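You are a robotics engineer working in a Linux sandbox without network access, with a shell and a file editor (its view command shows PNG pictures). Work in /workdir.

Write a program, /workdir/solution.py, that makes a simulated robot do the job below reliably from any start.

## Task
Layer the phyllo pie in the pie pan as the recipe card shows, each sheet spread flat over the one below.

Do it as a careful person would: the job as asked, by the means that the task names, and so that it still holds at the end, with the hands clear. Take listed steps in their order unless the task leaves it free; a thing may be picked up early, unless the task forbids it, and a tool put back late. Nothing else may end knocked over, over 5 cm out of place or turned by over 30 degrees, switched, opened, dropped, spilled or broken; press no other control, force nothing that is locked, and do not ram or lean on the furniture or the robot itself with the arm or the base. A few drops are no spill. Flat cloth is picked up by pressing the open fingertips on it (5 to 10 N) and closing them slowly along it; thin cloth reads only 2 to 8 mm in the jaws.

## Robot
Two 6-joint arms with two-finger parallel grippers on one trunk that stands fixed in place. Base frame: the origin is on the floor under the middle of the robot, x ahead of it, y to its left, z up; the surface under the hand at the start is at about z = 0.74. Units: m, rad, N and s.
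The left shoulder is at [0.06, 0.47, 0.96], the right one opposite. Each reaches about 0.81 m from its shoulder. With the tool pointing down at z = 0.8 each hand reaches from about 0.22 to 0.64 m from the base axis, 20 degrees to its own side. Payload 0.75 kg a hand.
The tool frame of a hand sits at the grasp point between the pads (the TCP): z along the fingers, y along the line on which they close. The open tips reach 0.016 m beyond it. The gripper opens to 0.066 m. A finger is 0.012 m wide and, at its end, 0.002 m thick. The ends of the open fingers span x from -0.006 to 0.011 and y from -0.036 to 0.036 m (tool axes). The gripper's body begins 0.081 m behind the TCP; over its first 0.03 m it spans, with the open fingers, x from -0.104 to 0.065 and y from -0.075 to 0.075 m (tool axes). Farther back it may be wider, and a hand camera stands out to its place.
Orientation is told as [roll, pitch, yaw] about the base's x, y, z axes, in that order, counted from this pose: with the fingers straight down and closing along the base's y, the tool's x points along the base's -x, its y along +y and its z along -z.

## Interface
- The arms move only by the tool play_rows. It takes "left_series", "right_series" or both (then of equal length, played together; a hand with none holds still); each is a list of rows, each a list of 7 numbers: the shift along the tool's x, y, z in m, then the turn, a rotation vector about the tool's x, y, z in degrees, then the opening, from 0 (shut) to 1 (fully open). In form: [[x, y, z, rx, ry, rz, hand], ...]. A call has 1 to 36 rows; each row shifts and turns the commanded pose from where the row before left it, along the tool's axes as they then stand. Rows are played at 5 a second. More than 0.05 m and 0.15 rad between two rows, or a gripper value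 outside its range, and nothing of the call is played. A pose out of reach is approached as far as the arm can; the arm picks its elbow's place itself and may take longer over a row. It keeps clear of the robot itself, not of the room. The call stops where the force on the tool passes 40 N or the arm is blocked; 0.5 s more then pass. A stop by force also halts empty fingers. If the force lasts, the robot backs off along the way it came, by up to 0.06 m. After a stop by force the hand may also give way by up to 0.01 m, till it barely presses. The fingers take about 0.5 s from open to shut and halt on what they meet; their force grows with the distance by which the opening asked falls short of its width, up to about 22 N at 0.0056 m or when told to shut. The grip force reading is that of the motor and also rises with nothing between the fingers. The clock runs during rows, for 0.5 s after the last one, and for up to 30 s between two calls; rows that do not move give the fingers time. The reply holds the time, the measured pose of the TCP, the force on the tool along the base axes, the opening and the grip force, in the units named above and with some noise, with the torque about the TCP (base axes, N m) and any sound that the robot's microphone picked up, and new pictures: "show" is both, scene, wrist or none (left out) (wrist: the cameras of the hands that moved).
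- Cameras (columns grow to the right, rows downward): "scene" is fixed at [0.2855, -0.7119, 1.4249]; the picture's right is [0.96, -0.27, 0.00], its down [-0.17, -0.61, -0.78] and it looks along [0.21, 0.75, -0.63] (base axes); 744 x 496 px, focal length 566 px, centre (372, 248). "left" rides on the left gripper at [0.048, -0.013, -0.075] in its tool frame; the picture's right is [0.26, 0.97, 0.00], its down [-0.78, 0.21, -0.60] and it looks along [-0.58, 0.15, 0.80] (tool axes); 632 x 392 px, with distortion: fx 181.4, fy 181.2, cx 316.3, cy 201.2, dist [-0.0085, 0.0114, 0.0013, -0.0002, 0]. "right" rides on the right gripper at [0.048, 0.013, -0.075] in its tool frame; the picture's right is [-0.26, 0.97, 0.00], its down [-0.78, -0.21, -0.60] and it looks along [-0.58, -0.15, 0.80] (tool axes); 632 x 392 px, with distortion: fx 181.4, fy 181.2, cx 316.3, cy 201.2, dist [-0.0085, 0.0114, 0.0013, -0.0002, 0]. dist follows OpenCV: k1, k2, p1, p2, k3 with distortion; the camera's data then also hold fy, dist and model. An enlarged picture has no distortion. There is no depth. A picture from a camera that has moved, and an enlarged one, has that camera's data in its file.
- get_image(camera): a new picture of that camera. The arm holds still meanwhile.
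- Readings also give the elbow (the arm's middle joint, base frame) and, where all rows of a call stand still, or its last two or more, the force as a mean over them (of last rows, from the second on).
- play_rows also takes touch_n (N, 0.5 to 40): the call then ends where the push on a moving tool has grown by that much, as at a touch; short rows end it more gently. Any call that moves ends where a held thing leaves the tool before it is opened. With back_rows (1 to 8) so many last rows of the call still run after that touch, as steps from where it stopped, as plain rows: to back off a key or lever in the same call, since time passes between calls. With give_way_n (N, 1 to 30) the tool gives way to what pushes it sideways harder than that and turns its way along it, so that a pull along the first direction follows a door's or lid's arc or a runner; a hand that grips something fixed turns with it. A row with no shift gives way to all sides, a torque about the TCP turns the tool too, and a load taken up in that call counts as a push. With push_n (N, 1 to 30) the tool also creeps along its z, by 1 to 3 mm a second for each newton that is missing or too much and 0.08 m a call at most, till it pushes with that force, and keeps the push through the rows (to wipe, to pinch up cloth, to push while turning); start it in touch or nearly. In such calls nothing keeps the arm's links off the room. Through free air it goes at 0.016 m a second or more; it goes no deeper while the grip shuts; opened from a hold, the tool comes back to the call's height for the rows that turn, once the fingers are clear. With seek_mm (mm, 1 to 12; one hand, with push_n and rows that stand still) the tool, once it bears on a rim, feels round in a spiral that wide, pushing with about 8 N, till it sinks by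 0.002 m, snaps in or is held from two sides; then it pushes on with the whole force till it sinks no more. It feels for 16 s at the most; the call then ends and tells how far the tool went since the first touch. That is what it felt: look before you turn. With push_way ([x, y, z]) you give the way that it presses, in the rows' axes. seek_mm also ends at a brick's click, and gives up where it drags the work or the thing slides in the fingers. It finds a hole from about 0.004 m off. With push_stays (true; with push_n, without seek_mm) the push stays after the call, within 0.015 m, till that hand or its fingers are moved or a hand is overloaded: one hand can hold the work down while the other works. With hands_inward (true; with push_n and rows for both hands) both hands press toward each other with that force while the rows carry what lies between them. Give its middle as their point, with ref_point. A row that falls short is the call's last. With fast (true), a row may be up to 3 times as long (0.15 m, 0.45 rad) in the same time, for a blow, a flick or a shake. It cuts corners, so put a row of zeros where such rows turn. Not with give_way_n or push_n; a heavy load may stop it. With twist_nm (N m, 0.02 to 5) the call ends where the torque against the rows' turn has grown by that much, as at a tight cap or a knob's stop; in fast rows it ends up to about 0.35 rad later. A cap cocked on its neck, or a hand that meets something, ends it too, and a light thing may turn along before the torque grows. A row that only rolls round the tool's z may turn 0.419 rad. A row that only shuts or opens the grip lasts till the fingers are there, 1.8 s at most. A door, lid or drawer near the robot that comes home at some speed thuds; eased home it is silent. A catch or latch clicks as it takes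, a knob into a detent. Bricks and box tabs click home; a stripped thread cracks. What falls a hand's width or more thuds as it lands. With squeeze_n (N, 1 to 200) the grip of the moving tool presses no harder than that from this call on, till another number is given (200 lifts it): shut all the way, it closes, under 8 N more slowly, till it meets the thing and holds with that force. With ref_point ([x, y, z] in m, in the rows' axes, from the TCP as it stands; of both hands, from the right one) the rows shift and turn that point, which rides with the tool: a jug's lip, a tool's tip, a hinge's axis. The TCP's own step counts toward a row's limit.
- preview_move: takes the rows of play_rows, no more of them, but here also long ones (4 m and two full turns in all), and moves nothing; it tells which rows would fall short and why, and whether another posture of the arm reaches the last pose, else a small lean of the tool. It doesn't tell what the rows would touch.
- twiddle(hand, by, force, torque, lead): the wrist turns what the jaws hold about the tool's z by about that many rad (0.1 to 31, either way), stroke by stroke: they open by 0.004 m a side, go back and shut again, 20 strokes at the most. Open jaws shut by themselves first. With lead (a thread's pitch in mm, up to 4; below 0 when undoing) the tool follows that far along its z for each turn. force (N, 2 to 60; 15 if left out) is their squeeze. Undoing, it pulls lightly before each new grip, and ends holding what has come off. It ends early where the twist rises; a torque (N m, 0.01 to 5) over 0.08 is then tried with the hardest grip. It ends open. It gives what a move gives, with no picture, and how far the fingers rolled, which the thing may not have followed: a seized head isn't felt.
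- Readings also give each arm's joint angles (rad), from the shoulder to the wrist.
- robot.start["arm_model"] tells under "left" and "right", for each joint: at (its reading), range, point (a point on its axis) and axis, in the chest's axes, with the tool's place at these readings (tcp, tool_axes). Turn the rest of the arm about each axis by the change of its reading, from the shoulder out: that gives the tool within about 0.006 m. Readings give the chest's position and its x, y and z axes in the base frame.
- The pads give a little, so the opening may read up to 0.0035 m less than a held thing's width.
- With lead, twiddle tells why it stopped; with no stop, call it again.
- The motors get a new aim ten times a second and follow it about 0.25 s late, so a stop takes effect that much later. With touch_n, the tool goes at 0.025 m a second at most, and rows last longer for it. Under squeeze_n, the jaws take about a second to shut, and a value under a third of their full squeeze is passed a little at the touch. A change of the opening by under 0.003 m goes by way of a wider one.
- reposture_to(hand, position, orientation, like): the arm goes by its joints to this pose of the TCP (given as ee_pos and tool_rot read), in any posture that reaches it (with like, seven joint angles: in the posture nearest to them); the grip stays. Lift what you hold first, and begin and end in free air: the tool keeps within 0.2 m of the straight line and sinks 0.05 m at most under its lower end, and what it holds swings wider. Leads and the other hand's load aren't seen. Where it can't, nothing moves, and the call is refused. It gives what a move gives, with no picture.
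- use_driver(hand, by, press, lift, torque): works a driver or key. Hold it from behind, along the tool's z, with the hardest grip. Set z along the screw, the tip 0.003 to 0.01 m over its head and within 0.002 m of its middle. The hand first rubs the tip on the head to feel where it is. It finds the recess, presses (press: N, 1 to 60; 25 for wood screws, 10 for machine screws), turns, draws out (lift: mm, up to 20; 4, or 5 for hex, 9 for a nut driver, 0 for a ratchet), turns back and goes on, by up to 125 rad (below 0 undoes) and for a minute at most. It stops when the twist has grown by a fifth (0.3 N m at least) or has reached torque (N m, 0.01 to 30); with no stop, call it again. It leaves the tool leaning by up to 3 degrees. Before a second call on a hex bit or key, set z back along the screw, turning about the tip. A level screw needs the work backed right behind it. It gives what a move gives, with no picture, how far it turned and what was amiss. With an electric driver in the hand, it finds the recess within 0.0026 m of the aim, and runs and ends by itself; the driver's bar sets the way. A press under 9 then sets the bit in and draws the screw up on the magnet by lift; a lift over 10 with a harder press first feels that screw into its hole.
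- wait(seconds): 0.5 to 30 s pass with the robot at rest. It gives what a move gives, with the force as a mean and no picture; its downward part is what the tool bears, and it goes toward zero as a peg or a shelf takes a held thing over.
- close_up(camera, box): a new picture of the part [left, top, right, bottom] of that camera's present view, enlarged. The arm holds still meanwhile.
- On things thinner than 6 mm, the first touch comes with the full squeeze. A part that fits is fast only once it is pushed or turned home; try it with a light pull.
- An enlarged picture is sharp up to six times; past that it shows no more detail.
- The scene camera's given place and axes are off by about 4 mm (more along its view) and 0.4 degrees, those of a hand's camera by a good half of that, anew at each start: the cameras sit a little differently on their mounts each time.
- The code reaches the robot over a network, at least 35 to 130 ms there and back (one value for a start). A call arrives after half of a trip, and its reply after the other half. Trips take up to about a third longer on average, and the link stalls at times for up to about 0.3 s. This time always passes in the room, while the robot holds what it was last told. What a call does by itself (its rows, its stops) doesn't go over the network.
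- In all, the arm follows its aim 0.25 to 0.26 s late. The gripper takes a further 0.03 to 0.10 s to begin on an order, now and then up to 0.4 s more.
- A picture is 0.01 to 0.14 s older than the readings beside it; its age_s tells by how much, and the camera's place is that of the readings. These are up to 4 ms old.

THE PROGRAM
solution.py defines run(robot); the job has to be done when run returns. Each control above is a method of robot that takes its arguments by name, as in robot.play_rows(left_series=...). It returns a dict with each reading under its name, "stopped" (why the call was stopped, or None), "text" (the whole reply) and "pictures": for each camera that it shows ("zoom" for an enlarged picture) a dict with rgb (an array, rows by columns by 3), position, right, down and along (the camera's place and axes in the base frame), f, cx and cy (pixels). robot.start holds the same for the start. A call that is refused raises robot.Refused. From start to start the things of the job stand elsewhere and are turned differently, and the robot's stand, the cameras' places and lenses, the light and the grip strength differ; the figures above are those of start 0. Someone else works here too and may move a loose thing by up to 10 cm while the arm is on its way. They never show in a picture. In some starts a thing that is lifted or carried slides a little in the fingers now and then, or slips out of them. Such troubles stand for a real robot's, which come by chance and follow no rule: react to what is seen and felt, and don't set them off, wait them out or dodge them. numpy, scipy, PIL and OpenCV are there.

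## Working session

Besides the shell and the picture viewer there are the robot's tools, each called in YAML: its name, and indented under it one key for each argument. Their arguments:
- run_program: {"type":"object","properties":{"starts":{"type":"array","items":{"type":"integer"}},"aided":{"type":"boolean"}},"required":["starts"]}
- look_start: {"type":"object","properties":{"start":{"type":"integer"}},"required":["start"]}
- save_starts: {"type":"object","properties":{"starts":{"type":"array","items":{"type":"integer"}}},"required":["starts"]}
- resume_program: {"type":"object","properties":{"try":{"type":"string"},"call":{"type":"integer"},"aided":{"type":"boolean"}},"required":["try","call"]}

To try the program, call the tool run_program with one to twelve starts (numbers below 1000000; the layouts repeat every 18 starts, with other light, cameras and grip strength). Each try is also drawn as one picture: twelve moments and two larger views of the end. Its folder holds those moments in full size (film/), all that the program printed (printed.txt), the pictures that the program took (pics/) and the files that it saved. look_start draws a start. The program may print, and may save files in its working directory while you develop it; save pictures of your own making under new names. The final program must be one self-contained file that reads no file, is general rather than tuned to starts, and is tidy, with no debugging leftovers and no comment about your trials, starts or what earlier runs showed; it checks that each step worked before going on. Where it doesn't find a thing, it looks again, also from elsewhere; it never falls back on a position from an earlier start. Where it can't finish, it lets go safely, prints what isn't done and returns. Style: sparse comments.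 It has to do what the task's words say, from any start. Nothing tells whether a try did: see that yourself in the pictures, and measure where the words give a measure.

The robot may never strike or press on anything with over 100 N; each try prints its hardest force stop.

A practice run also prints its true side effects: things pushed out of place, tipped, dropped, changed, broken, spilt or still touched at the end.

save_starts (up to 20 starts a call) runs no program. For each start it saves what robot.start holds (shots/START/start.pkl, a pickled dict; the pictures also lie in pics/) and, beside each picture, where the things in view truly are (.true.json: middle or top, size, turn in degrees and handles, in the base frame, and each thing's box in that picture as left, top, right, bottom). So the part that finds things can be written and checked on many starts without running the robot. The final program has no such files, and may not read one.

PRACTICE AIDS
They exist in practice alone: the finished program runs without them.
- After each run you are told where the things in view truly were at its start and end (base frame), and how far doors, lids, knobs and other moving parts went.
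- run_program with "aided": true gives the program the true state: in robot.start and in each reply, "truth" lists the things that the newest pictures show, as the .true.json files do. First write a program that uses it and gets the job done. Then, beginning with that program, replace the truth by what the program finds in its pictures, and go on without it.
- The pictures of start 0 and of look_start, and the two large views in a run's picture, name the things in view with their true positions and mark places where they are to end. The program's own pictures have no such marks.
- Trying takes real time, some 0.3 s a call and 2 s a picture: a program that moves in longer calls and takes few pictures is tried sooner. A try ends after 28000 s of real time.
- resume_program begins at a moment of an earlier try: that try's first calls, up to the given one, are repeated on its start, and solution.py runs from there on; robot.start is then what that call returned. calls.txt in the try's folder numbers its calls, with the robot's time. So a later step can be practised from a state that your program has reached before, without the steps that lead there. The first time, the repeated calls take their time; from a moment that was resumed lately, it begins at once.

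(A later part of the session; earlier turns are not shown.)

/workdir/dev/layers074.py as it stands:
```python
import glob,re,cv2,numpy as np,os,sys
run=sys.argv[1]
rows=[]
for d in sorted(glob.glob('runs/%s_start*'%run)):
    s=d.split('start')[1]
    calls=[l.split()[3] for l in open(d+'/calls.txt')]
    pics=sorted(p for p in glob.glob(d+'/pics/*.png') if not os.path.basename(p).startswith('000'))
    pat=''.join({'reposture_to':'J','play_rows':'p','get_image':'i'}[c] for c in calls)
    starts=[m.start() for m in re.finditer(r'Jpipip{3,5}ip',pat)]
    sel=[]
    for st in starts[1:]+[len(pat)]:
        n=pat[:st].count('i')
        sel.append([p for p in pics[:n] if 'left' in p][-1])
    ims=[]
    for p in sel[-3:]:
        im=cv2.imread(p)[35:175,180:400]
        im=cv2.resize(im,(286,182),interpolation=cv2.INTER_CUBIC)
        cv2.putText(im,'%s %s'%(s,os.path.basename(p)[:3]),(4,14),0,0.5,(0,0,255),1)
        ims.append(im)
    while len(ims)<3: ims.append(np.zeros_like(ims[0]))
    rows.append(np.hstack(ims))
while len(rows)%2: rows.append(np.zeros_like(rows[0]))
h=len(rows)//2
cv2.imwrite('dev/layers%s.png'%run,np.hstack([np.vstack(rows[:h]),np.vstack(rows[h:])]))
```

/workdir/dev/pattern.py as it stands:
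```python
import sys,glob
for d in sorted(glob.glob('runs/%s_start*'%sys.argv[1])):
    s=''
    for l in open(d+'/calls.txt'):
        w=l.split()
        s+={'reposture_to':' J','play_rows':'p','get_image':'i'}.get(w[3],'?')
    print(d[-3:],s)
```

run_program:
  starts: [383,401,419,285,277,252,253,256,258,261,264,265]
  aided: false

```text
start 383: the program ran to its end; ended at 253 s after 142 calls; force stops 0; side effects: none; picture: runs/078_start383/film.png
truly, at the start (base frame, m): half phyllo sheet middle [0.387, -0.363, 0.77], its own corners [[0.263, -0.279, 0.763], [0.27, -0.457, 0.763], [0.512, -0.447, 0.77], [0.504, -0.269, 0.77]], 100% lying open; half phyllo sheet middle [0.385, -0.328, 0.77], its own corners [[0.262, -0.244, 0.762], [0.269, -0.422, 0.763], [0.51, -0.412, 0.771], [0.503, -0.234, 0.77]], 100% lying open; half phyllo sheet middle [0.384, -0.293, 0.77], its own corners [[0.26, -0.209, 0.762], [0.267, -0.387, 0.764], [0.509, -0.377, 0.771], [0.501, -0.199, 0.77]], 100% lying open; butter pat middle [0.285, 0.137, 0.745], turned -105.0 degrees; butter pat middle [0.582, 0.34, 0.753], turned -33.0 degrees; feta slice middle [0.321, 0.291, 0.745], turned -64.0 degrees; feta slice middle [0.578, 0.145, 0.753], turned -166.0 degrees; pie pan middle [0.472, -0.051, 0.752], turned -90.0 degrees; dough board middle [0.405, -0.327, 0.755], turned -88.0 degrees; filling board middle [0.511, 0.243, 0.744], turned -91.0 degrees
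truly, at the end (base frame, m): half phyllo sheet middle [0.48, -0.061, 0.754], its own corners [[0.36, 0.023, 0.767], [0.364, -0.153, 0.746], [0.604, -0.145, 0.744], [0.597, 0.031, 0.744]], 100% lying open; half phyllo sheet middle [0.472, -0.048, 0.749], its own corners [[0.35, 0.033, 0.749], [0.354, -0.139, 0.748], [0.593, -0.136, 0.745], [0.591, 0.042, 0.744]], 100% lying open; half phyllo sheet middle [0.474, -0.063, 0.745], its own corners [[0.358, 0.031, 0.746], [0.347, -0.143, 0.748], [0.589, -0.159, 0.749], [0.601, 0.018, 0.744]], 100% lying open; pie pan middle [0.472, -0.051, 0.752], turned -90.0 degrees
The pie is layered.

start 401: the program ran to its end; ended at 254 s after 142 calls; force stops 0; side effects: none; picture: runs/078_start401/film.png
truly, at the start (base frame, m): half phyllo sheet middle [0.387, -0.363, 0.77], its own corners [[0.263, -0.279, 0.763], [0.27, -0.457, 0.763], [0.512, -0.447, 0.77], [0.504, -0.269, 0.77]], 100% lying open; half phyllo sheet middle [0.385, -0.328, 0.77], its own corners [[0.262, -0.244, 0.762], [0.269, -0.422, 0.763], [0.51, -0.412, 0.771], [0.503, -0.234, 0.77]], 100% lying open; half phyllo sheet middle [0.384, -0.293, 0.77], its own corners [[0.26, -0.209, 0.762], [0.267, -0.387, 0.764], [0.509, -0.377, 0.771], [0.501, -0.199, 0.77]], 100% lying open; butter pat middle [0.285, 0.137, 0.745], turned -105.0 degrees; butter pat middle [0.582, 0.34, 0.753], turned -33.0 degrees; feta slice middle [0.321, 0.291, 0.745], turned -64.0 degrees; feta slice middle [0.578, 0.145, 0.753], turned -166.0 degrees; pie pan middle [0.472, -0.051, 0.752], turned -90.0 degrees; dough board middle [0.405, -0.327, 0.755], turned -88.0 degrees; filling board middle [0.511, 0.243, 0.744], turned -91.0 degrees
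truly, at the end (base frame, m): half phyllo sheet middle [0.475, -0.049, 0.755], its own corners [[0.353, 0.037, 0.762], [0.355, -0.139, 0.757], [0.597, -0.135, 0.746], [0.593, 0.041, 0.748]], 100% lying open; half phyllo sheet middle [0.476, -0.051, 0.749], its own corners [[0.358, 0.038, 0.752], [0.358, -0.139, 0.756], [0.596, -0.14, 0.745], [0.596, 0.038, 0.747]], 100% lying open; half phyllo sheet middle [0.484, -0.046, 0.745], its own corners [[0.357, 0.034, 0.75], [0.369, -0.144, 0.744], [0.611, -0.124, 0.75], [0.596, 0.052, 0.744]], 100% lying open; pie pan middle [0.472, -0.051, 0.752], turned -90.0 degrees
The pie is layered.

start 419: the program ran to its end; ended at 264 s after 144 calls; force stops 0; side effects: none; picture: runs/078_start419/film.png
truly, at the start (base frame, m): half phyllo sheet middle [0.387, -0.363, 0.77], its own corners [[0.263, -0.279, 0.763], [0.27, -0.457, 0.763], [0.512, -0.447, 0.77], [0.504, -0.269, 0.77]], 100% lying open; half phyllo sheet middle [0.385, -0.328, 0.77], its own corners [[0.262, -0.245, 0.762], [0.269, -0.422, 0.763], [0.51, -0.412, 0.771], [0.503, -0.234, 0.77]], 100% lying open; half phyllo sheet middle [0.384, -0.293, 0.77], its own corners [[0.26, -0.21, 0.762], [0.267, -0.387, 0.764], [0.509, -0.377, 0.771], [0.501, -0.199, 0.77]], 100% lying open; butter pat middle [0.285, 0.137, 0.745], turned -105.0 degrees; butter pat middle [0.583, 0.34, 0.753], turned -33.0 degrees; feta slice middle [0.321, 0.291, 0.745], turned -64.0 degrees; feta slice middle [0.578, 0.145, 0.753], turned -166.0 degrees; pie pan middle [0.472, -0.052, 0.752], turned -90.0 degrees; dough board middle [0.405, -0.327, 0.755], turned -88.0 degrees; filling board middle [0.511, 0.243, 0.744], turned -91.0 degrees
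truly, at the end (base frame, m): half phyllo sheet middle [0.474, -0.045, 0.755], its own corners [[0.353, 0.03, 0.775], [0.36, -0.139, 0.746], [0.6, -0.125, 0.745], [0.588, 0.051, 0.744]], 100% lying open; half phyllo sheet middle [0.465, -0.062, 0.749], its own corners [[0.357, 0.034, 0.767], [0.336, -0.135, 0.746], [0.571, -0.161, 0.761], [0.594, 0.011, 0.745]], 100% lying open; half phyllo sheet middle [0.481, -0.055, 0.745], its own corners [[0.359, 0.028, 0.758], [0.361, -0.147, 0.744], [0.604, -0.141, 0.744], [0.6, 0.037, 0.744]], 100% lying open; pie pan middle [0.472, -0.052, 0.752], turned -90.0 degrees
The pie is layered.

start 285: the program ran to its end; ended at 353 s after 218 calls; force stops 1, the hardest at 45 N; side effects: none; picture: runs/078_start285/film.png
truly, at the start (base frame, m): half phyllo sheet middle [0.429, -0.299, 0.77], its own corners [[0.291, -0.24, 0.763], [0.333, -0.413, 0.763], [0.568, -0.357, 0.77], [0.526, -0.184, 0.77]], 100% lying open; half phyllo sheet middle [0.421, -0.265, 0.77], its own corners [[0.284, -0.206, 0.762], [0.324, -0.379, 0.763], [0.56, -0.323, 0.771], [0.518, -0.15, 0.77]], 100% lying open; half phyllo sheet middle [0.413, -0.231, 0.77], its own corners [[0.275, -0.172, 0.762], [0.316, -0.345, 0.764], [0.552, -0.289, 0.771], [0.51, -0.116, 0.77]], 100% lying open; butter pat middle [0.603, 0.35, 0.751], turned 75.0 degrees; butter pat middle [0.307, 0.343, 0.745], turned -123.0 degrees; feta slice middle [0.409, 0.363, 0.753], turned 157.0 degrees; feta slice middle [0.528, 0.264, 0.753], turned 94.0 degrees; pie pan middle [0.444, 0.071, 0.752], turned -94.0 degrees; dough board middle [0.44, -0.26, 0.755], turned -77.0 degrees; filling board middle [0.489, 0.357, 0.744], turned -115.0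 degrees
truly, at the end (base frame, m): half phyllo sheet middle [0.443, 0.088, 0.757], its own corners [[0.327, 0.175, 0.753], [0.322, -0.001, 0.759], [0.563, 0.0, 0.745], [0.564, 0.174, 0.765]], 100% lying open; half phyllo sheet middle [0.441, 0.075, 0.75], its own corners [[0.332, 0.176, 0.756], [0.312, 0.001, 0.751], [0.549, -0.028, 0.752], [0.571, 0.149, 0.749]], 100% lying open; half phyllo sheet middle [0.455, 0.077, 0.744], its own corners [[0.338, 0.169, 0.755], [0.331, -0.007, 0.744], [0.573, -0.016, 0.744], [0.58, 0.162, 0.744]], 100% lying open; pie pan middle [0.444, 0.071, 0.752], turned -94.0 degrees
The pie is layered.

start 277: the program ran to its end; ended at 339 s after 185 calls; force stops 0; side effects: none; picture: runs/078_start277/film.png
truly, at the start (base frame, m): half phyllo sheet middle [0.467, -0.316, 0.77], its own corners [[0.326, -0.266, 0.763], [0.378, -0.436, 0.763], [0.609, -0.366, 0.77], [0.558, -0.196, 0.77]], 100% lying open; half phyllo sheet middle [0.457, -0.283, 0.77], its own corners [[0.317, -0.232, 0.762], [0.367, -0.403, 0.763], [0.599, -0.333, 0.771], [0.548, -0.163, 0.77]], 100% lying open; half phyllo sheet middle [0.447, -0.249, 0.77], its own corners [[0.306, -0.199, 0.762], [0.357, -0.369, 0.764], [0.589, -0.299, 0.771], [0.538, -0.129, 0.77]], 100% lying open; butter pat middle [0.365, 0.248, 0.745], turned 52.0 degrees; butter pat middle [0.49, 0.256, 0.753], turned -131.0 degrees; feta slice middle [0.443, 0.485, 0.745], turned 97.0 degrees; feta slice middle [0.648, 0.344, 0.75], turned -1.0 degrees; pie pan middle [0.434, 0.039, 0.752], turned -84.0 degrees; dough board middle [0.476, -0.277, 0.755], turned -73.0 degrees; filling board middle [0.524, 0.347, 0.744], turned -82.0 degrees
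truly, at the end (base frame, m): half phyllo sheet middle [0.437, 0.048, 0.755], its own corners [[0.308, 0.11, 0.778], [0.335, -0.062, 0.751], [0.571, -0.016, 0.745], [0.537, 0.157, 0.749]], 100% lying open; half phyllo sheet middle [0.427, 0.041, 0.748], its own corners [[0.303, 0.109, 0.77], [0.321, -0.062, 0.745], [0.556, -0.031, 0.745], [0.532, 0.145, 0.744]], 100% lying open; half phyllo sheet middle [0.444, 0.037, 0.744], its own corners [[0.316, 0.105, 0.761], [0.337, -0.068, 0.744], [0.577, -0.033, 0.744], [0.551, 0.143, 0.744]], 100% lying open; pie pan middle [0.434, 0.039, 0.752], turned -84.0 degrees
The pie is layered.

start 252: the program ran to its end; ended at 250 s after 146 calls; force stops 0; side effects: none; picture: runs/078_start252/film.png
truly, at the start (base frame, m): half phyllo sheet middle [0.427, -0.329, 0.77], its own corners [[0.341, -0.206, 0.763], [0.284, -0.375, 0.763], [0.513, -0.452, 0.77], [0.57, -0.283, 0.77]], 100% lying open; half phyllo sheet middle [0.438, -0.296, 0.77], its own corners [[0.352, -0.173, 0.762], [0.295, -0.342, 0.763], [0.524, -0.419, 0.771], [0.581, -0.25, 0.77]], 100% lying open; half phyllo sheet middle [0.449, -0.263, 0.77], its own corners [[0.363, -0.14, 0.762], [0.306, -0.309, 0.764], [0.536, -0.386, 0.771], [0.592, -0.217, 0.77]], 100% lying open; butter pat middle [0.549, 0.219, 0.753], turned -139.0 degrees; butter pat middle [0.591, 0.322, 0.749], turned 65.0 degrees; feta slice middle [0.332, 0.189, 0.745], turned 46.0 degrees; feta slice middle [0.307, 0.293, 0.745], turned -49.0 degrees; pie pan middle [0.462, -0.002, 0.752], turned -89.0 degrees; filling board middle [0.48, 0.271, 0.744], turned -65.0 degrees; dough board middle [0.457, -0.302, 0.755], turned -109.0 degrees
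truly, at the end (base frame, m): half phyllo sheet middle [0.464, -0.009, 0.755], its own corners [[0.348, 0.083, 0.752], [0.341, -0.093, 0.748], [0.582, -0.101, 0.747], [0.588, 0.075, 0.744]], 100% lying open; half phyllo sheet middle [0.459, -0.012, 0.748], its own corners [[0.348, 0.082, 0.75], [0.335, -0.092, 0.749], [0.574, -0.107, 0.748], [0.581, 0.071, 0.745]], 100% lying open; half phyllo sheet middle [0.462, -0.008, 0.744], its own corners [[0.343, 0.084, 0.747], [0.338, -0.094, 0.744], [0.581, -0.099, 0.744], [0.585, 0.079, 0.744]], 100% lying open; pie pan middle [0.462, -0.002, 0.752], turned -89.0 degrees
The pie is layered.

start 253: the program ran to its end; ended at 261 s after 146 calls; force stops 0; side effects: none; picture: runs/078_start253/film.png
truly, at the start (base frame, m): half phyllo sheet middle [0.375, -0.255, 0.77], its own corners [[0.277, -0.142, 0.763], [0.238, -0.316, 0.763], [0.474, -0.368, 0.77], [0.513, -0.195, 0.77]], 100% lying open; half phyllo sheet middle [0.382, -0.221, 0.77], its own corners [[0.285, -0.108, 0.762], [0.245, -0.281, 0.763], [0.481, -0.334, 0.771], [0.52, -0.161, 0.77]], 100% lying open; half phyllo sheet middle [0.39, -0.187, 0.77], its own corners [[0.292, -0.074, 0.762], [0.253, -0.247, 0.764], [0.489, -0.3, 0.771], [0.528, -0.126, 0.77]], 100% lying open; butter pat middle [0.505, 0.251, 0.745], turned -68.0 degrees; butter pat middle [0.462, 0.521, 0.75], turned -144.0 degrees; feta slice middle [0.348, 0.401, 0.753], turned 136.0 degrees; feta slice middle [0.341, 0.512, 0.753], turned 45.0 degrees; pie pan middle [0.414, 0.084, 0.752], turned -95.0 degrees; filling board middle [0.377, 0.412, 0.744], turned -94.0 degrees; dough board middle [0.402, -0.225, 0.755], turned -103.0 degrees; recipe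 card middle [0.729, 0.039, 0.873], turned -84.0 degrees
truly, at the end (base frame, m): half phyllo sheet middle [0.415, 0.087, 0.754], its own corners [[0.3, 0.183, 0.761], [0.289, 0.008, 0.744], [0.529, -0.009, 0.746], [0.54, 0.167, 0.75]], 100% lying open; half phyllo sheet middle [0.411, 0.086, 0.748], its own corners [[0.302, 0.185, 0.759], [0.284, 0.01, 0.744], [0.52, -0.014, 0.749], [0.538, 0.163, 0.747]], 100% lying open; half phyllo sheet middle [0.425, 0.09, 0.745], its own corners [[0.307, 0.18, 0.756], [0.302, 0.004, 0.744], [0.545, -0.002, 0.744], [0.547, 0.174, 0.755]], 100% lying open; pie pan middle [0.414, 0.084, 0.752], turned -95.0 degrees
The pie is layered.

start 256: the program ran to its end; ended at 248 s after 142 calls; force stops 0; side effects: none; picture: runs/078_start256/film.png
truly, at the start (base frame, m): half phyllo sheet middle [0.448, -0.257, 0.77], its own corners [[0.317, -0.183, 0.763], [0.34, -0.36, 0.763], [0.58, -0.33, 0.77], [0.557, -0.153, 0.77]], 100% lying open; half phyllo sheet middle [0.443, -0.222, 0.77], its own corners [[0.313, -0.149, 0.762], [0.335, -0.325, 0.763], [0.575, -0.295, 0.771], [0.553, -0.118, 0.77]], 100% lying open; half phyllo sheet middle [0.439, -0.187, 0.77], its own corners [[0.309, -0.114, 0.762], [0.331, -0.291, 0.764], [0.571, -0.26, 0.771], [0.548, -0.084, 0.77]], 100% lying open; butter pat middle [0.503, 0.251, 0.753], turned 78.0 degrees; butter pat middle [0.529, 0.297, 0.753], turned 130.0 degrees; feta slice middle [0.575, 0.424, 0.753], turned 29.0 degrees; feta slice middle [0.314, 0.314, 0.745], turned 118.0 degrees; pie pan middle [0.451, 0.083, 0.752], turned -92.0 degrees; dough board middle [0.463, -0.219, 0.755], turned -83.0 degrees; filling board middle [0.486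, 0.369, 0.744], turned -123.0 degrees
truly, at the end (base frame, m): half phyllo sheet middle [0.458, 0.097, 0.755], its own corners [[0.331, 0.172, 0.763], [0.348, -0.002, 0.745], [0.585, 0.02, 0.745], [0.568, 0.192, 0.771]], 100% lying open; half phyllo sheet middle [0.452, 0.088, 0.748], its own corners [[0.337, 0.178, 0.76], [0.333, 0.002, 0.744], [0.566, -0.005, 0.744], [0.573, 0.171, 0.756]], 100% lying open; half phyllo sheet middle [0.457, 0.098, 0.746], its own corners [[0.33, 0.17, 0.762], [0.345, -0.003, 0.744], [0.587, 0.023, 0.745], [0.566, 0.194, 0.768]], 100% lying open; pie pan middle [0.451, 0.083, 0.752], turned -92.0 degrees
The pie is layered.

start 258: the program ran to its end; ended at 64 s after 48 calls; force stops 0; side effects: none; picture: runs/078_start258/film.png
truly, at the start (base frame, m): half phyllo sheet middle [0.429, -0.298, 0.77], its own corners [[0.354, -0.169, 0.763], [0.284, -0.333, 0.763], [0.506, -0.428, 0.77], [0.576, -0.264, 0.77]], 100% lying open; half phyllo sheet middle [0.443, -0.266, 0.77], its own corners [[0.368, -0.137, 0.762], [0.297, -0.301, 0.763], [0.52, -0.396, 0.771], [0.59, -0.232, 0.77]], 100% lying open; half phyllo sheet middle [0.457, -0.234, 0.77], its own corners [[0.381, -0.105, 0.762], [0.311, -0.268, 0.764], [0.533, -0.364, 0.771], [0.603, -0.2, 0.77]], 100% lying open; butter pat middle [0.442, 0.459, 0.745], turned -168.0 degrees; butter pat middle [0.336, 0.234, 0.745], turned -144.0 degrees; feta slice middle [0.513, 0.338, 0.753], turned 178.0 degrees; feta slice middle [0.306, 0.332, 0.745], turned -75.0 degrees; pie pan middle [0.418, 0.052, 0.752], turned -89.0 degrees; filling board middle [0.511, 0.304, 0.744], turned -94.0 degrees; dough board middle [0.461, -0.274, 0.755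], turned -113.0 degrees
truly, at the end (base frame, m): half phyllo sheet middle [0.429, -0.298, 0.77], its own corners [[0.354, -0.169, 0.762], [0.283, -0.333, 0.763], [0.506, -0.428, 0.77], [0.576, -0.264, 0.77]], 100% lying open; half phyllo sheet middle [0.443, -0.266, 0.77], its own corners [[0.368, -0.137, 0.761], [0.297, -0.3, 0.763], [0.519, -0.395, 0.771], [0.59, -0.232, 0.77]], 100% lying open; half phyllo sheet middle [0.409, 0.078, 0.755], its own corners [[0.309, 0.112, 0.798], [0.381, 0.138, 0.749], [0.499, -0.038, 0.747], [0.519, 0.139, 0.744]], 63% lying open; butter pat middle [0.442, 0.459, 0.745], turned -168.0 degrees; butter pat middle [0.336, 0.234, 0.745], turned -144.0 degrees; feta slice middle [0.513, 0.338, 0.753], turned 178.0 degrees; feta slice middle [0.306, 0.332, 0.745], turned -75.0 degrees; pie pan middle [0.418, 0.052, 0.752], turned -89.0 degrees
Stopped: cannot see the sheet lie spread in the pan. Not done: sheet, butter, sheet, feta, sheet.

start 261: the program ran to its end; ended at 260 s after 143 calls; force stops 0; side effects: none; picture: runs/078_start261/film.png
truly, at the start (base frame, m): half phyllo sheet middle [0.419, -0.274, 0.77], its own corners [[0.321, -0.162, 0.763], [0.283, -0.336, 0.763], [0.519, -0.387, 0.77], [0.557, -0.213, 0.77]], 100% lying open; half phyllo sheet middle [0.427, -0.24, 0.77], its own corners [[0.328, -0.128, 0.762], [0.29, -0.302, 0.763], [0.527, -0.353, 0.771], [0.564, -0.179, 0.77]], 100% lying open; half phyllo sheet middle [0.434, -0.206, 0.77], its own corners [[0.336, -0.094, 0.762], [0.298, -0.267, 0.764], [0.534, -0.319, 0.771], [0.572, -0.145, 0.77]], 100% lying open; butter pat middle [0.422, 0.287, 0.753], turned 123.0 degrees; butter pat middle [0.341, 0.454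, 0.749], turned 131.0 degrees; feta slice middle [0.561, 0.405, 0.75], turned 12.0 degrees; feta slice middle [0.541, 0.29, 0.753], turned 178.0 degrees; pie pan middle [0.492, 0.047, 0.752], turned -89.0 degrees; dough board middle [0.446, -0.244, 0.755], turned -102.0 degrees; filling board middle [0.45, 0.359, 0.744], turned -75.0 degrees; recipe card middle [0.759, -0.056, 0.873], turned -90.0 degrees
truly, at the end (base frame, m): half phyllo sheet middle [0.496, 0.051, 0.755], its own corners [[0.372, 0.135, 0.761], [0.379, -0.041, 0.746], [0.619, -0.033, 0.744], [0.614, 0.143, 0.752]], 100% lying open; half phyllo sheet middle [0.494, 0.053, 0.748], its own corners [[0.372, 0.134, 0.752], [0.382, -0.044, 0.745], [0.618, -0.027, 0.744], [0.606, 0.15, 0.748]], 100% lying open; half phyllo sheet middle [0.489, 0.042, 0.744], its own corners [[0.365, 0.128, 0.745], [0.37, -0.05, 0.744], [0.613, -0.044, 0.744], [0.608, 0.134, 0.744]], 100% lying open; pie pan middle [0.492, 0.047, 0.752], turned -89.0 degrees
The pie is layered.

start 264: the program ran to its end; ended at 256 s after 142 calls; force stops 0; side effects: none; picture: runs/078_start264/film.png
truly, at the start (base frame, m): half phyllo sheet middle [0.41, -0.205, 0.77], its own corners [[0.315, -0.09, 0.763], [0.271, -0.262, 0.763], [0.505, -0.322, 0.77], [0.549, -0.149, 0.77]], 100% lying open; half phyllo sheet middle [0.418, -0.172, 0.77], its own corners [[0.324, -0.056, 0.762], [0.279, -0.228, 0.763], [0.514, -0.288, 0.771], [0.558, -0.115, 0.77]], 100% lying open; half phyllo sheet middle [0.427, -0.138, 0.77], its own corners [[0.332, -0.022, 0.762], [0.288, -0.194, 0.764], [0.522, -0.254, 0.771], [0.566, -0.081, 0.77]], 100% lying open; butter pat middle [0.361, 0.54, 0.753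], turned -16.0 degrees; butter pat middle [0.265, 0.289, 0.745], turned -98.0 degrees; feta slice middle [0.438, 0.556, 0.753], turned 153.0 degrees; feta slice middle [0.423, 0.345, 0.751], turned -144.0 degrees; pie pan middle [0.4, 0.123, 0.752], turned 90.0 degrees; dough board middle [0.438, -0.176, 0.755], turned -104.0 degrees; filling board middle [0.398, 0.458, 0.744], turned -76.0 degrees; recipe card middle [0.726, 0.161, 0.873], turned -84.0 degrees
truly, at the end (base frame, m): half phyllo sheet middle [0.401, 0.12, 0.754], its own corners [[0.284, 0.212, 0.762], [0.277, 0.036, 0.744], [0.518, 0.027, 0.744], [0.524, 0.203, 0.744]], 100% lying open; half phyllo sheet middle [0.403, 0.116, 0.748], its own corners [[0.289, 0.21, 0.76], [0.278, 0.035, 0.744], [0.517, 0.019, 0.744], [0.528, 0.197, 0.744]], 100% lying open; half phyllo sheet middle [0.408, 0.13, 0.745], its own corners [[0.28, 0.204, 0.756], [0.297, 0.028, 0.744], [0.538, 0.056, 0.744], [0.518, 0.231, 0.753]], 100% lying open; pie pan middle [0.4, 0.123, 0.752], turned 90.0 degrees
The pie is layered.

start 265: the program ran to its end; ended at 258 s after 143 calls; force stops 0; side effects: none; picture: runs/078_start265/film.png
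truly, at the start (base frame, m): half phyllo sheet middle [0.479, -0.186, 0.77], its own corners [[0.339, -0.133, 0.763], [0.387, -0.304, 0.763], [0.62, -0.239, 0.77], [0.572, -0.067, 0.77]], 100% lying open; half phyllo sheet middle [0.47, -0.152, 0.77], its own corners [[0.33, -0.099, 0.762], [0.378, -0.27, 0.763], [0.611, -0.205, 0.771], [0.562, -0.033, 0.77]], 100% lying open; half phyllo sheet middle [0.46, -0.118, 0.77], its own corners [[0.32, -0.065, 0.762], [0.368, -0.237, 0.764], [0.601, -0.171, 0.771], [0.553, 0.0, 0.77]], 100% lying open; butter pat middle [0.391, 0.333, 0.753], turned -59.0 degrees; butter pat middle [0.378, 0.539, 0.749], turned 2.0 degrees; feta slice middle [0.311, 0.43, 0.753], turned 143.0 degrees; feta slice middle [0.435, 0.435, 0.753], turned -124.0 degrees; pie pan middle [0.45, 0.163, 0.752], turned -94.0 degrees; filling board middle [0.372, 0.422, 0.744], turned -91.0 degrees; dough board middle [0.489, -0.147, 0.755], turned -74.0 degrees; recipe card middle [0.76, 0.082, 0.873], turned -92.0 degrees
truly, at the end (base frame, m): half phyllo sheet middle [0.453, 0.168, 0.755], its own corners [[0.335, 0.258, 0.761], [0.331, 0.083, 0.745], [0.57, 0.075, 0.744], [0.572, 0.251, 0.753]], 100% lying open; half phyllo sheet middle [0.455, 0.17, 0.748], its own corners [[0.337, 0.256, 0.758], [0.337, 0.08, 0.745], [0.575, 0.082, 0.744], [0.572, 0.26, 0.747]], 100% lying open; half phyllo sheet middle [0.453, 0.161, 0.744], its own corners [[0.339, 0.257, 0.744], [0.325, 0.081, 0.744], [0.567, 0.064, 0.744], [0.58, 0.241, 0.744]], 100% lying open; pie pan middle [0.45, 0.163, 0.752], turned -94.0 degrees
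The pie is layered.
```

View /workdir/runs/078_start258/film.png

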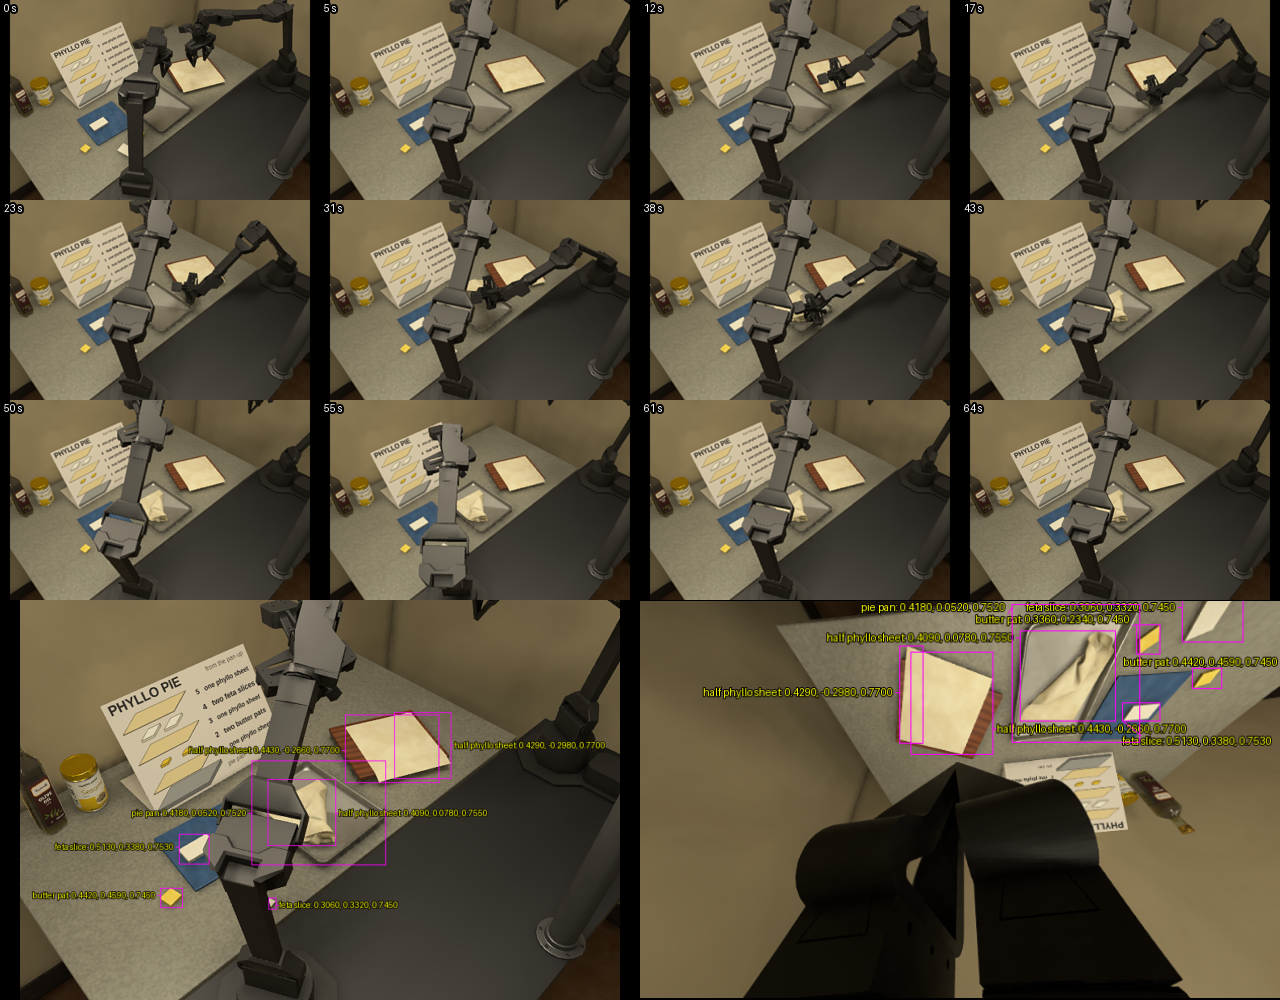

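```bash
cd /workdir; python3 dev/pattern.py 078; python3 dev/layers074.py 078; python3 dev/sw239.py runs/078_start258; cat runs/078_start258/calls.txt | head -26 | tr '\n' ';'; ls runs/078_start258/film runs/078_start285/film
```

```text
252  Jp Jpii Jpipippppipppppp Jpiiii Jpipipppppppppp Jpii Jpipipppppppp Jpiiii Jpipippppipppppp Jpiiii Jpipippppppppp Jpii Jpipippppppppp Jpiiii Jpipippppipppppp Jpii
253  Jp Jpii Jpipippppipppppp Jpiiii Jpipippppppppp Jpii Jpipippppppppp Jpiiii Jpipippppipppppp Jpiiii Jpipippppppppp Jpii Jpipippppppppp Jpiiii Jpipippppipppppp Jpii
256  Jp Jpii Jpipippppipppppp Jpiiii Jpipipppppppp Jpii Jpipipppppppp Jpiiii Jpipippppipppppp Jpiiii Jpipipppppppp Jpii Jpipipppppppp Jpiiii Jpipippppipppppp Jpii
258  Jp Jpii Jpipippppipppppp Jpii Jp Jpii Jp Jpii Jp Jpii Jp Jp
261  Jp Jpii Jpipippppipppppp Jpiiii Jpipipppppppp Jpii Jpipippppppppp Jpiiii Jpipippppipppppp Jpiiii Jpipipppppppp Jpii Jpipipppppppp Jpiiii Jpipippppipppppp Jpii
264  Jp Jpii Jpipippppipppppp Jpiiii Jpipipppppppp Jpii Jpipipppppppp Jpiiii Jpipippppipppppp Jpiiii Jpipipppppppp Jpii Jpipipppppppp Jpiiii Jpipippppipppppp Jpii
265  Jp Jpii Jpipippppipppppp Jpiiii Jpipippppppppp Jpii Jpipipppppppp Jpiiii Jpipippppipppppp Jpiiii Jpipipppppppp Jpii Jpipipppppppp Jpiiii Jpipippppipppppp Jpii
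277  Jp Jpii Jpipippppipppppp Jpiiii Jpipipppppppp Jpii Jpipipppppppp Jpiiii Jpipippppipppppp Jpiiii Jpipipppppppp Jpii Jpipippppp Jp Jpii Jpipipppp Jp Jpii Jp Jpii Jpipipppppppp Jp Jpii Jp Jpii Jpipippppipppppp Jpii
285  Jp Jpii Jpipippppipppppp Jpiiii Jp Jpii Jp Jpii Jp Jpii Jpipippppppppp Jp Jpii Jp Jpii Jp Jpii Jp Jpii Jpipippppppppp Jp Jpiiii Jpipippppipppppp Jpiiii Jpipippppp Jp Jpii Jpipippppppppp Jpii Jpipip Jp Jpii Jpipippppppppp Jpii Jp Jpii Jpipippppipppppp Jpii
383  Jp Jpii Jpipippppipppppp Jpiiii Jpipipppppppp Jpii Jpipipppppppp Jpiiii Jpipippppipppppp Jpiiii Jpipipppppppp Jpii Jpipipppppppp Jpiiii Jpipippppipppppp Jpii
401  Jp Jpii Jpipippppipppppp Jpiiii Jpipipppppppp Jpii Jpipipppppppp Jpiiii Jpipippppipppppp Jpiiii Jpipipppppppp Jpii Jpipipppppppp Jpiiii Jpipippppipppppp Jpii
419  Jp Jpii Jpipippppipppppp Jpiiii Jpipippppppppp Jpii Jpipipppppppp Jpiiii Jpipippppipppppp Jpiiii Jpipippppppppp Jpii Jpipipppppppp Jpiiii Jpipippppipppppp Jpii
078_start258       | r sw  -0.5 wide  -0.5 q 0.48
1 1.4 s reposture_to;2 2.5 s play_rows;3 3.8 s reposture_to;4 5.0 s play_rows;5 5.0 s get_image;6 5.1 s get_image;7 11.6 s reposture_to;8 13.4 s play_rows;9 13.4 s get_image;10 15.4 s play_rows;11 15.5 s get_image;12 17.2 s play_rows;13 18.8 s play_rows;14 22.2 s play_rows;15 23.2 s play_rows;16 23.3 s get_image;17 26.5 s play_rows;18 31.1 s play_rows;19 34.1 s play_rows;20 36.1 s play_rows;21 37.9 s play_rows;22 39.9 s play_rows;23 41.9 s reposture_to;24 42.8 s play_rows;25 42.9 s get_image;26 43.0 s get_image;runs/078_start258/film:
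00_0s.png
01_5s.png
02_12s.png
03_17s.png
04_23s.png
05_31s.png
06_38s.png
07_43s.png
08_50s.png
09_55s.png
10_61s.png
11_64s.png

runs/078_start285/film:
00_0s.png
01_24s.png
02_43s.png
03_64s.png
04_81s.png
05_104s.png
06_127s.png
07_161s.png
08_193s.png
09_240s.png
10_285s.png
11_353s.png
```

View /workdir/runs/078_start285/film.png

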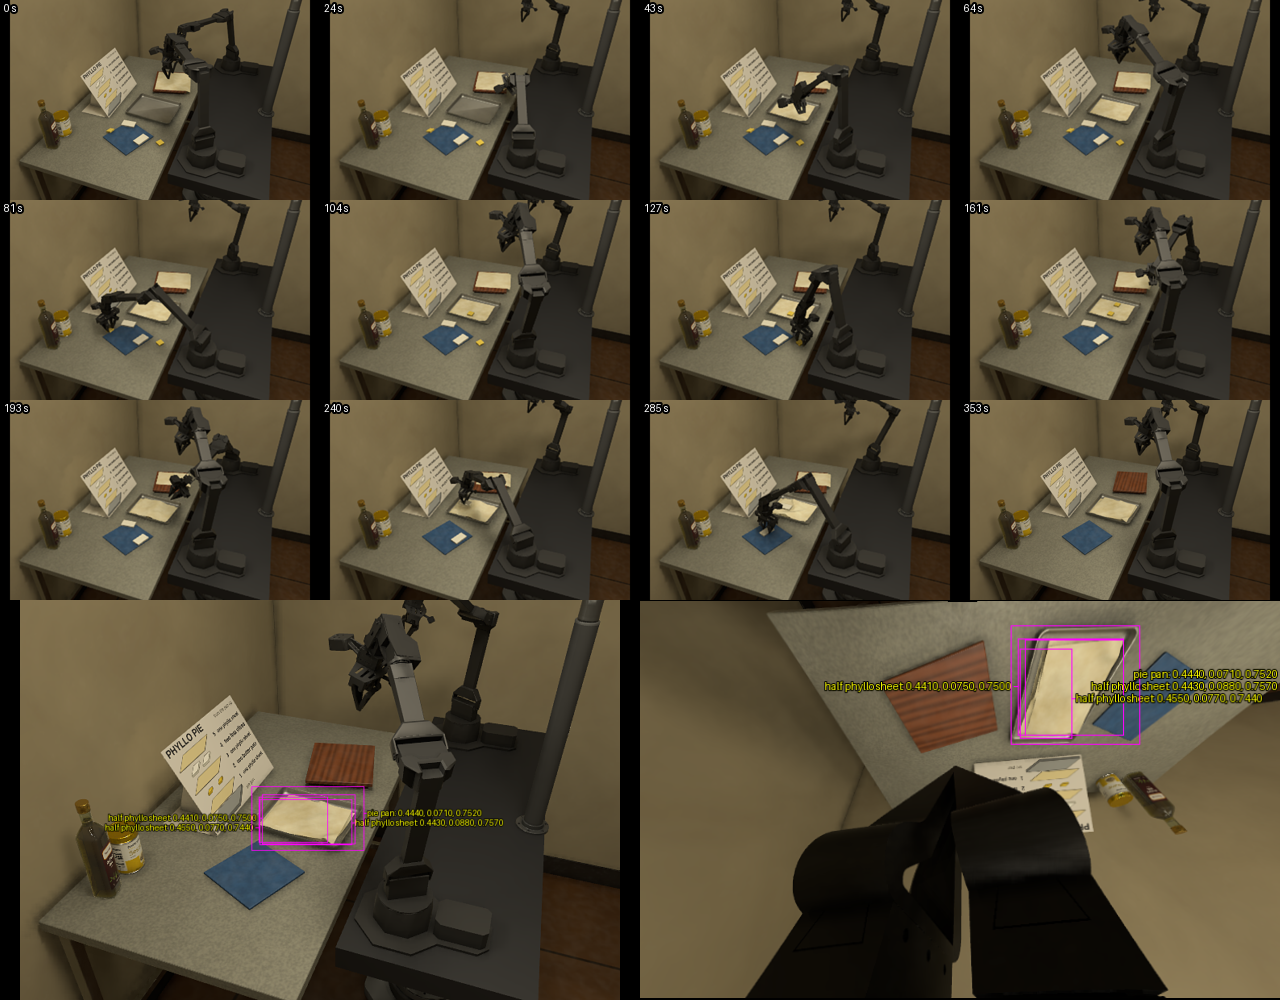

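```bash
cd /workdir; for f in runs/0[4-7][0-9]_*/log.txt; do s=${f#runs/}; s=${s%/log.txt}; n=${s#*start}; if [ $((n%18)) = 6 -o $((n%18)) = 12 ]; then grep -h '^sheet' $f | head -1 | sed "s/^/$s L$((n%18)) /"; fi; done | sort -k2,2 -k1,1 | cut -c1-150; python3 dev/sw239.py runs/060_start204 runs/072_start222 runs/078_start264; sed -n '95,200p' runs/078_start285/calls.txt | awk '{printf "%s:%s%s ",$1,$2,substr($4,1,1); if(NF>4) print $0}'; grep -il stop runs/078_start285/*.txt
```

```text
042_start66 L12 sheet l-1 c 26 s2,50 g-21,51 e-4,73 sw0 w1.4-1.0 => open 1.00 short -1 mid 1,3 yaw 3 z [14  0  0  0] f1.00
057_start192 L12 sheet l-1 c 28 s-2,54 g-27,51 e-16,73 sw2 w1.2-1.2 => open 1.00 short -4 mid -1,-2 yaw 1 z [22  0  0  0] f1.00
070_start192 L12 sheet l-1 c 47 s-2,54 g-27,51 e-10,73 sw0 w1.7-1.6 => open 1.00 short 0 mid -1,0 yaw 0 z [7 0 0 0] f1.05
070_start48 L12 sheet l-1 c 49 s2,50 g-27,51 e-10,73 sw3 w1.3-1.7 => open 1.00 short 0 mid 3,6 yaw 6 z [13  0  0  0] f1.02
070_start66 L12 sheet l-1 c 49 s2,50 g-28,52 e-10,73 sw2 w1.5-1.5 => open 1.00 short 0 mid 2,3 yaw 4 z [10  0  0  0] f1.05
042_start60 L6 sheet l-1 c 16 s2,46 g-28,40 e-10,58 sw0 w1.4-1.4 => open 1.00 short 0 mid -1,1 yaw 3 z [1 0 0 0] f1.00
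042_start78 L6 sheet r+1 c 23 s6,42 g-4,35 e44,65 sw2 w1.5-1.5 => open 1.00 short -12 mid -6,1 yaw 5 z [35  1  0  0] f1.00
051_start150 L6 sheet l-1 c 44 s-6,50 g-27,46 e-10,58 sw-2 w1.4-1.4 => open 1.00 short -3 mid -8,-10 yaw -6 z [ 6  1 17  0] f1.00
057_start186 L6 sheet r+1 c 22 s6,42 g2,35 e44,65 sw0 w1.6-1.6 => open 1.00 short -8 mid -13,-13 yaw -3 z [ 0  4  0 23] f1.00
061_start204 L6 sheet r+1 c 21 s6,42 g2,35 e50,58 sw-2 w1.3-1.2 => open 0.70 short -156 mid -15,3 yaw 5 z [1 1 0 0] f0.77
062_start204 L6 sheet r+1 c 20 s6,42 g8,35 e50,58 sw0 => open 1.00 short -3 mid -5,-13 yaw -2 z [21  0  0  0] f1.07
063_start204 L6 sheet r+1 c 20 s6,42 g8,35 e50,58 sw2 w1.2-1.2 => open 0.96 short -20 mid -80,0 yaw 2 z [30 12  0  0] f0.85
070_start186 L6 sheet r+1 c 26 s6,42 g2,35 e44,65 sw-2 w1.6-1.6 => open 1.00 short -1 mid -8,-6 yaw 1 z [17  0  0  0] f1.05
070_start204 L6 sheet r+1 c 26 s6,42 g8,35 e56,58 sw0 w1.5-1.2 => open 1.00 short -5 mid -10,-12 yaw -4 z [20  0 11  0] f1.06
070_start42 L6 sheet r+1 c 26 s6,42 g2,35 e44,65 sw-1 w1.5-1.5 => open 1.00 short -3 mid -11,-11 yaw -4 z [16  3  8  0] f1.04
070_start6 L6 sheet r+1 c 25 s6,42 g2,35 e44,65 sw0 w1.4-1.3 => open 1.00 short -1 mid -8,-10 yaw 0 z [0 0 0 0] f1.03
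070_start60 L6 sheet r+1 c 30 s6,42 g2,35 e44,65 sw2 w1.3-1.3 => open 1.00 short 0 mid -8,-5 yaw -2 z [2 0 0 0] f1.06
070_start78 L6 sheet r+1 c 25 s6,42 g2,35 e50,58 sw0 w1.3-1.3 => open 1.00 short -3 mid -11,-16 yaw -1 z [16  0  8  0] f1.04
060_start204       | r sw   1.0 wide   1.0 q 0.61
072_start222       | r sw   2.5 wide   2.5 q 0.49  | l sw   0.0 wide   0.0 q 0.59  | l sw   0.5 wide   0.5 q 0.60
078_start264       | l sw  -1.0 wide  -1.0 q 0.44  | l sw  -2.5 wide  -2.5 q 0.47  | l sw  -0.5 wide  -0.5 q 0.53
95:138.3p 96:140.2p 97:141.6p 98:143.6p 99:144.9r 100:145.7p 101:148.8r 102:152.2p 103:152.3g 104:152.4g 105:153.7g 106:153.8g 107:158.9r 108:161.0p 109:161.1g 110:162.9p 111:163.1g 112:164.8p 113:166.4p 114:171.5p 115:172.5p 116:172.6g 117:178.2p 118:183.3p 119:187.9p 120:189.3p 121:191.1p 122:193.3p 123:195.3r 124:196.3p 125:196.4g 126:196.6g 127:197.8g 128:197.9g 129:201.9r 130:203.9p 131:204.0g 132:205.8p 133:205.9g 134:207.5p 135:209.0p 136:209.8p 137:213.4p 138:215.8p 139:216.7r 140:217.5p 141:219.6r 142:220.5p 143:220.6g 144:220.7g 145:224.6r 146:226.6p 147:226.7g 148:228.3p 149:228.4g 150:229.9p 151:231.4p 152:232.2p 153:235.8p 154:237.6p 155:240.4p 156:242.0p 157:243.4p 158:245.5p 159:247.6r 160:251.8p 161:251.9g 162:252.1g 163:255.4r 164:257.3p 165:257.4g 166:259.0p 167:259.1g 168:260.5p 169:261.9r 170:262.7p 171:264.7r 172:269.5p 173:269.6g 174:269.7g 175:273.9r 176:275.7p 177:275.8g 178:277.4p 179:277.6g 180:279.1p 181:280.6p 182:281.4p 183:285.0p 184:286.8p 185:290.4p 186:292.0p 187:293.4p 188:295.4p 189:298.3r 190:302.5p 191:302.6g 192:302.7g 193:305.8r 194:306.6p 195:307.9r 196:308.7p 197:308.8g 198:308.9g 199:315.1r 200:317.1p 
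```

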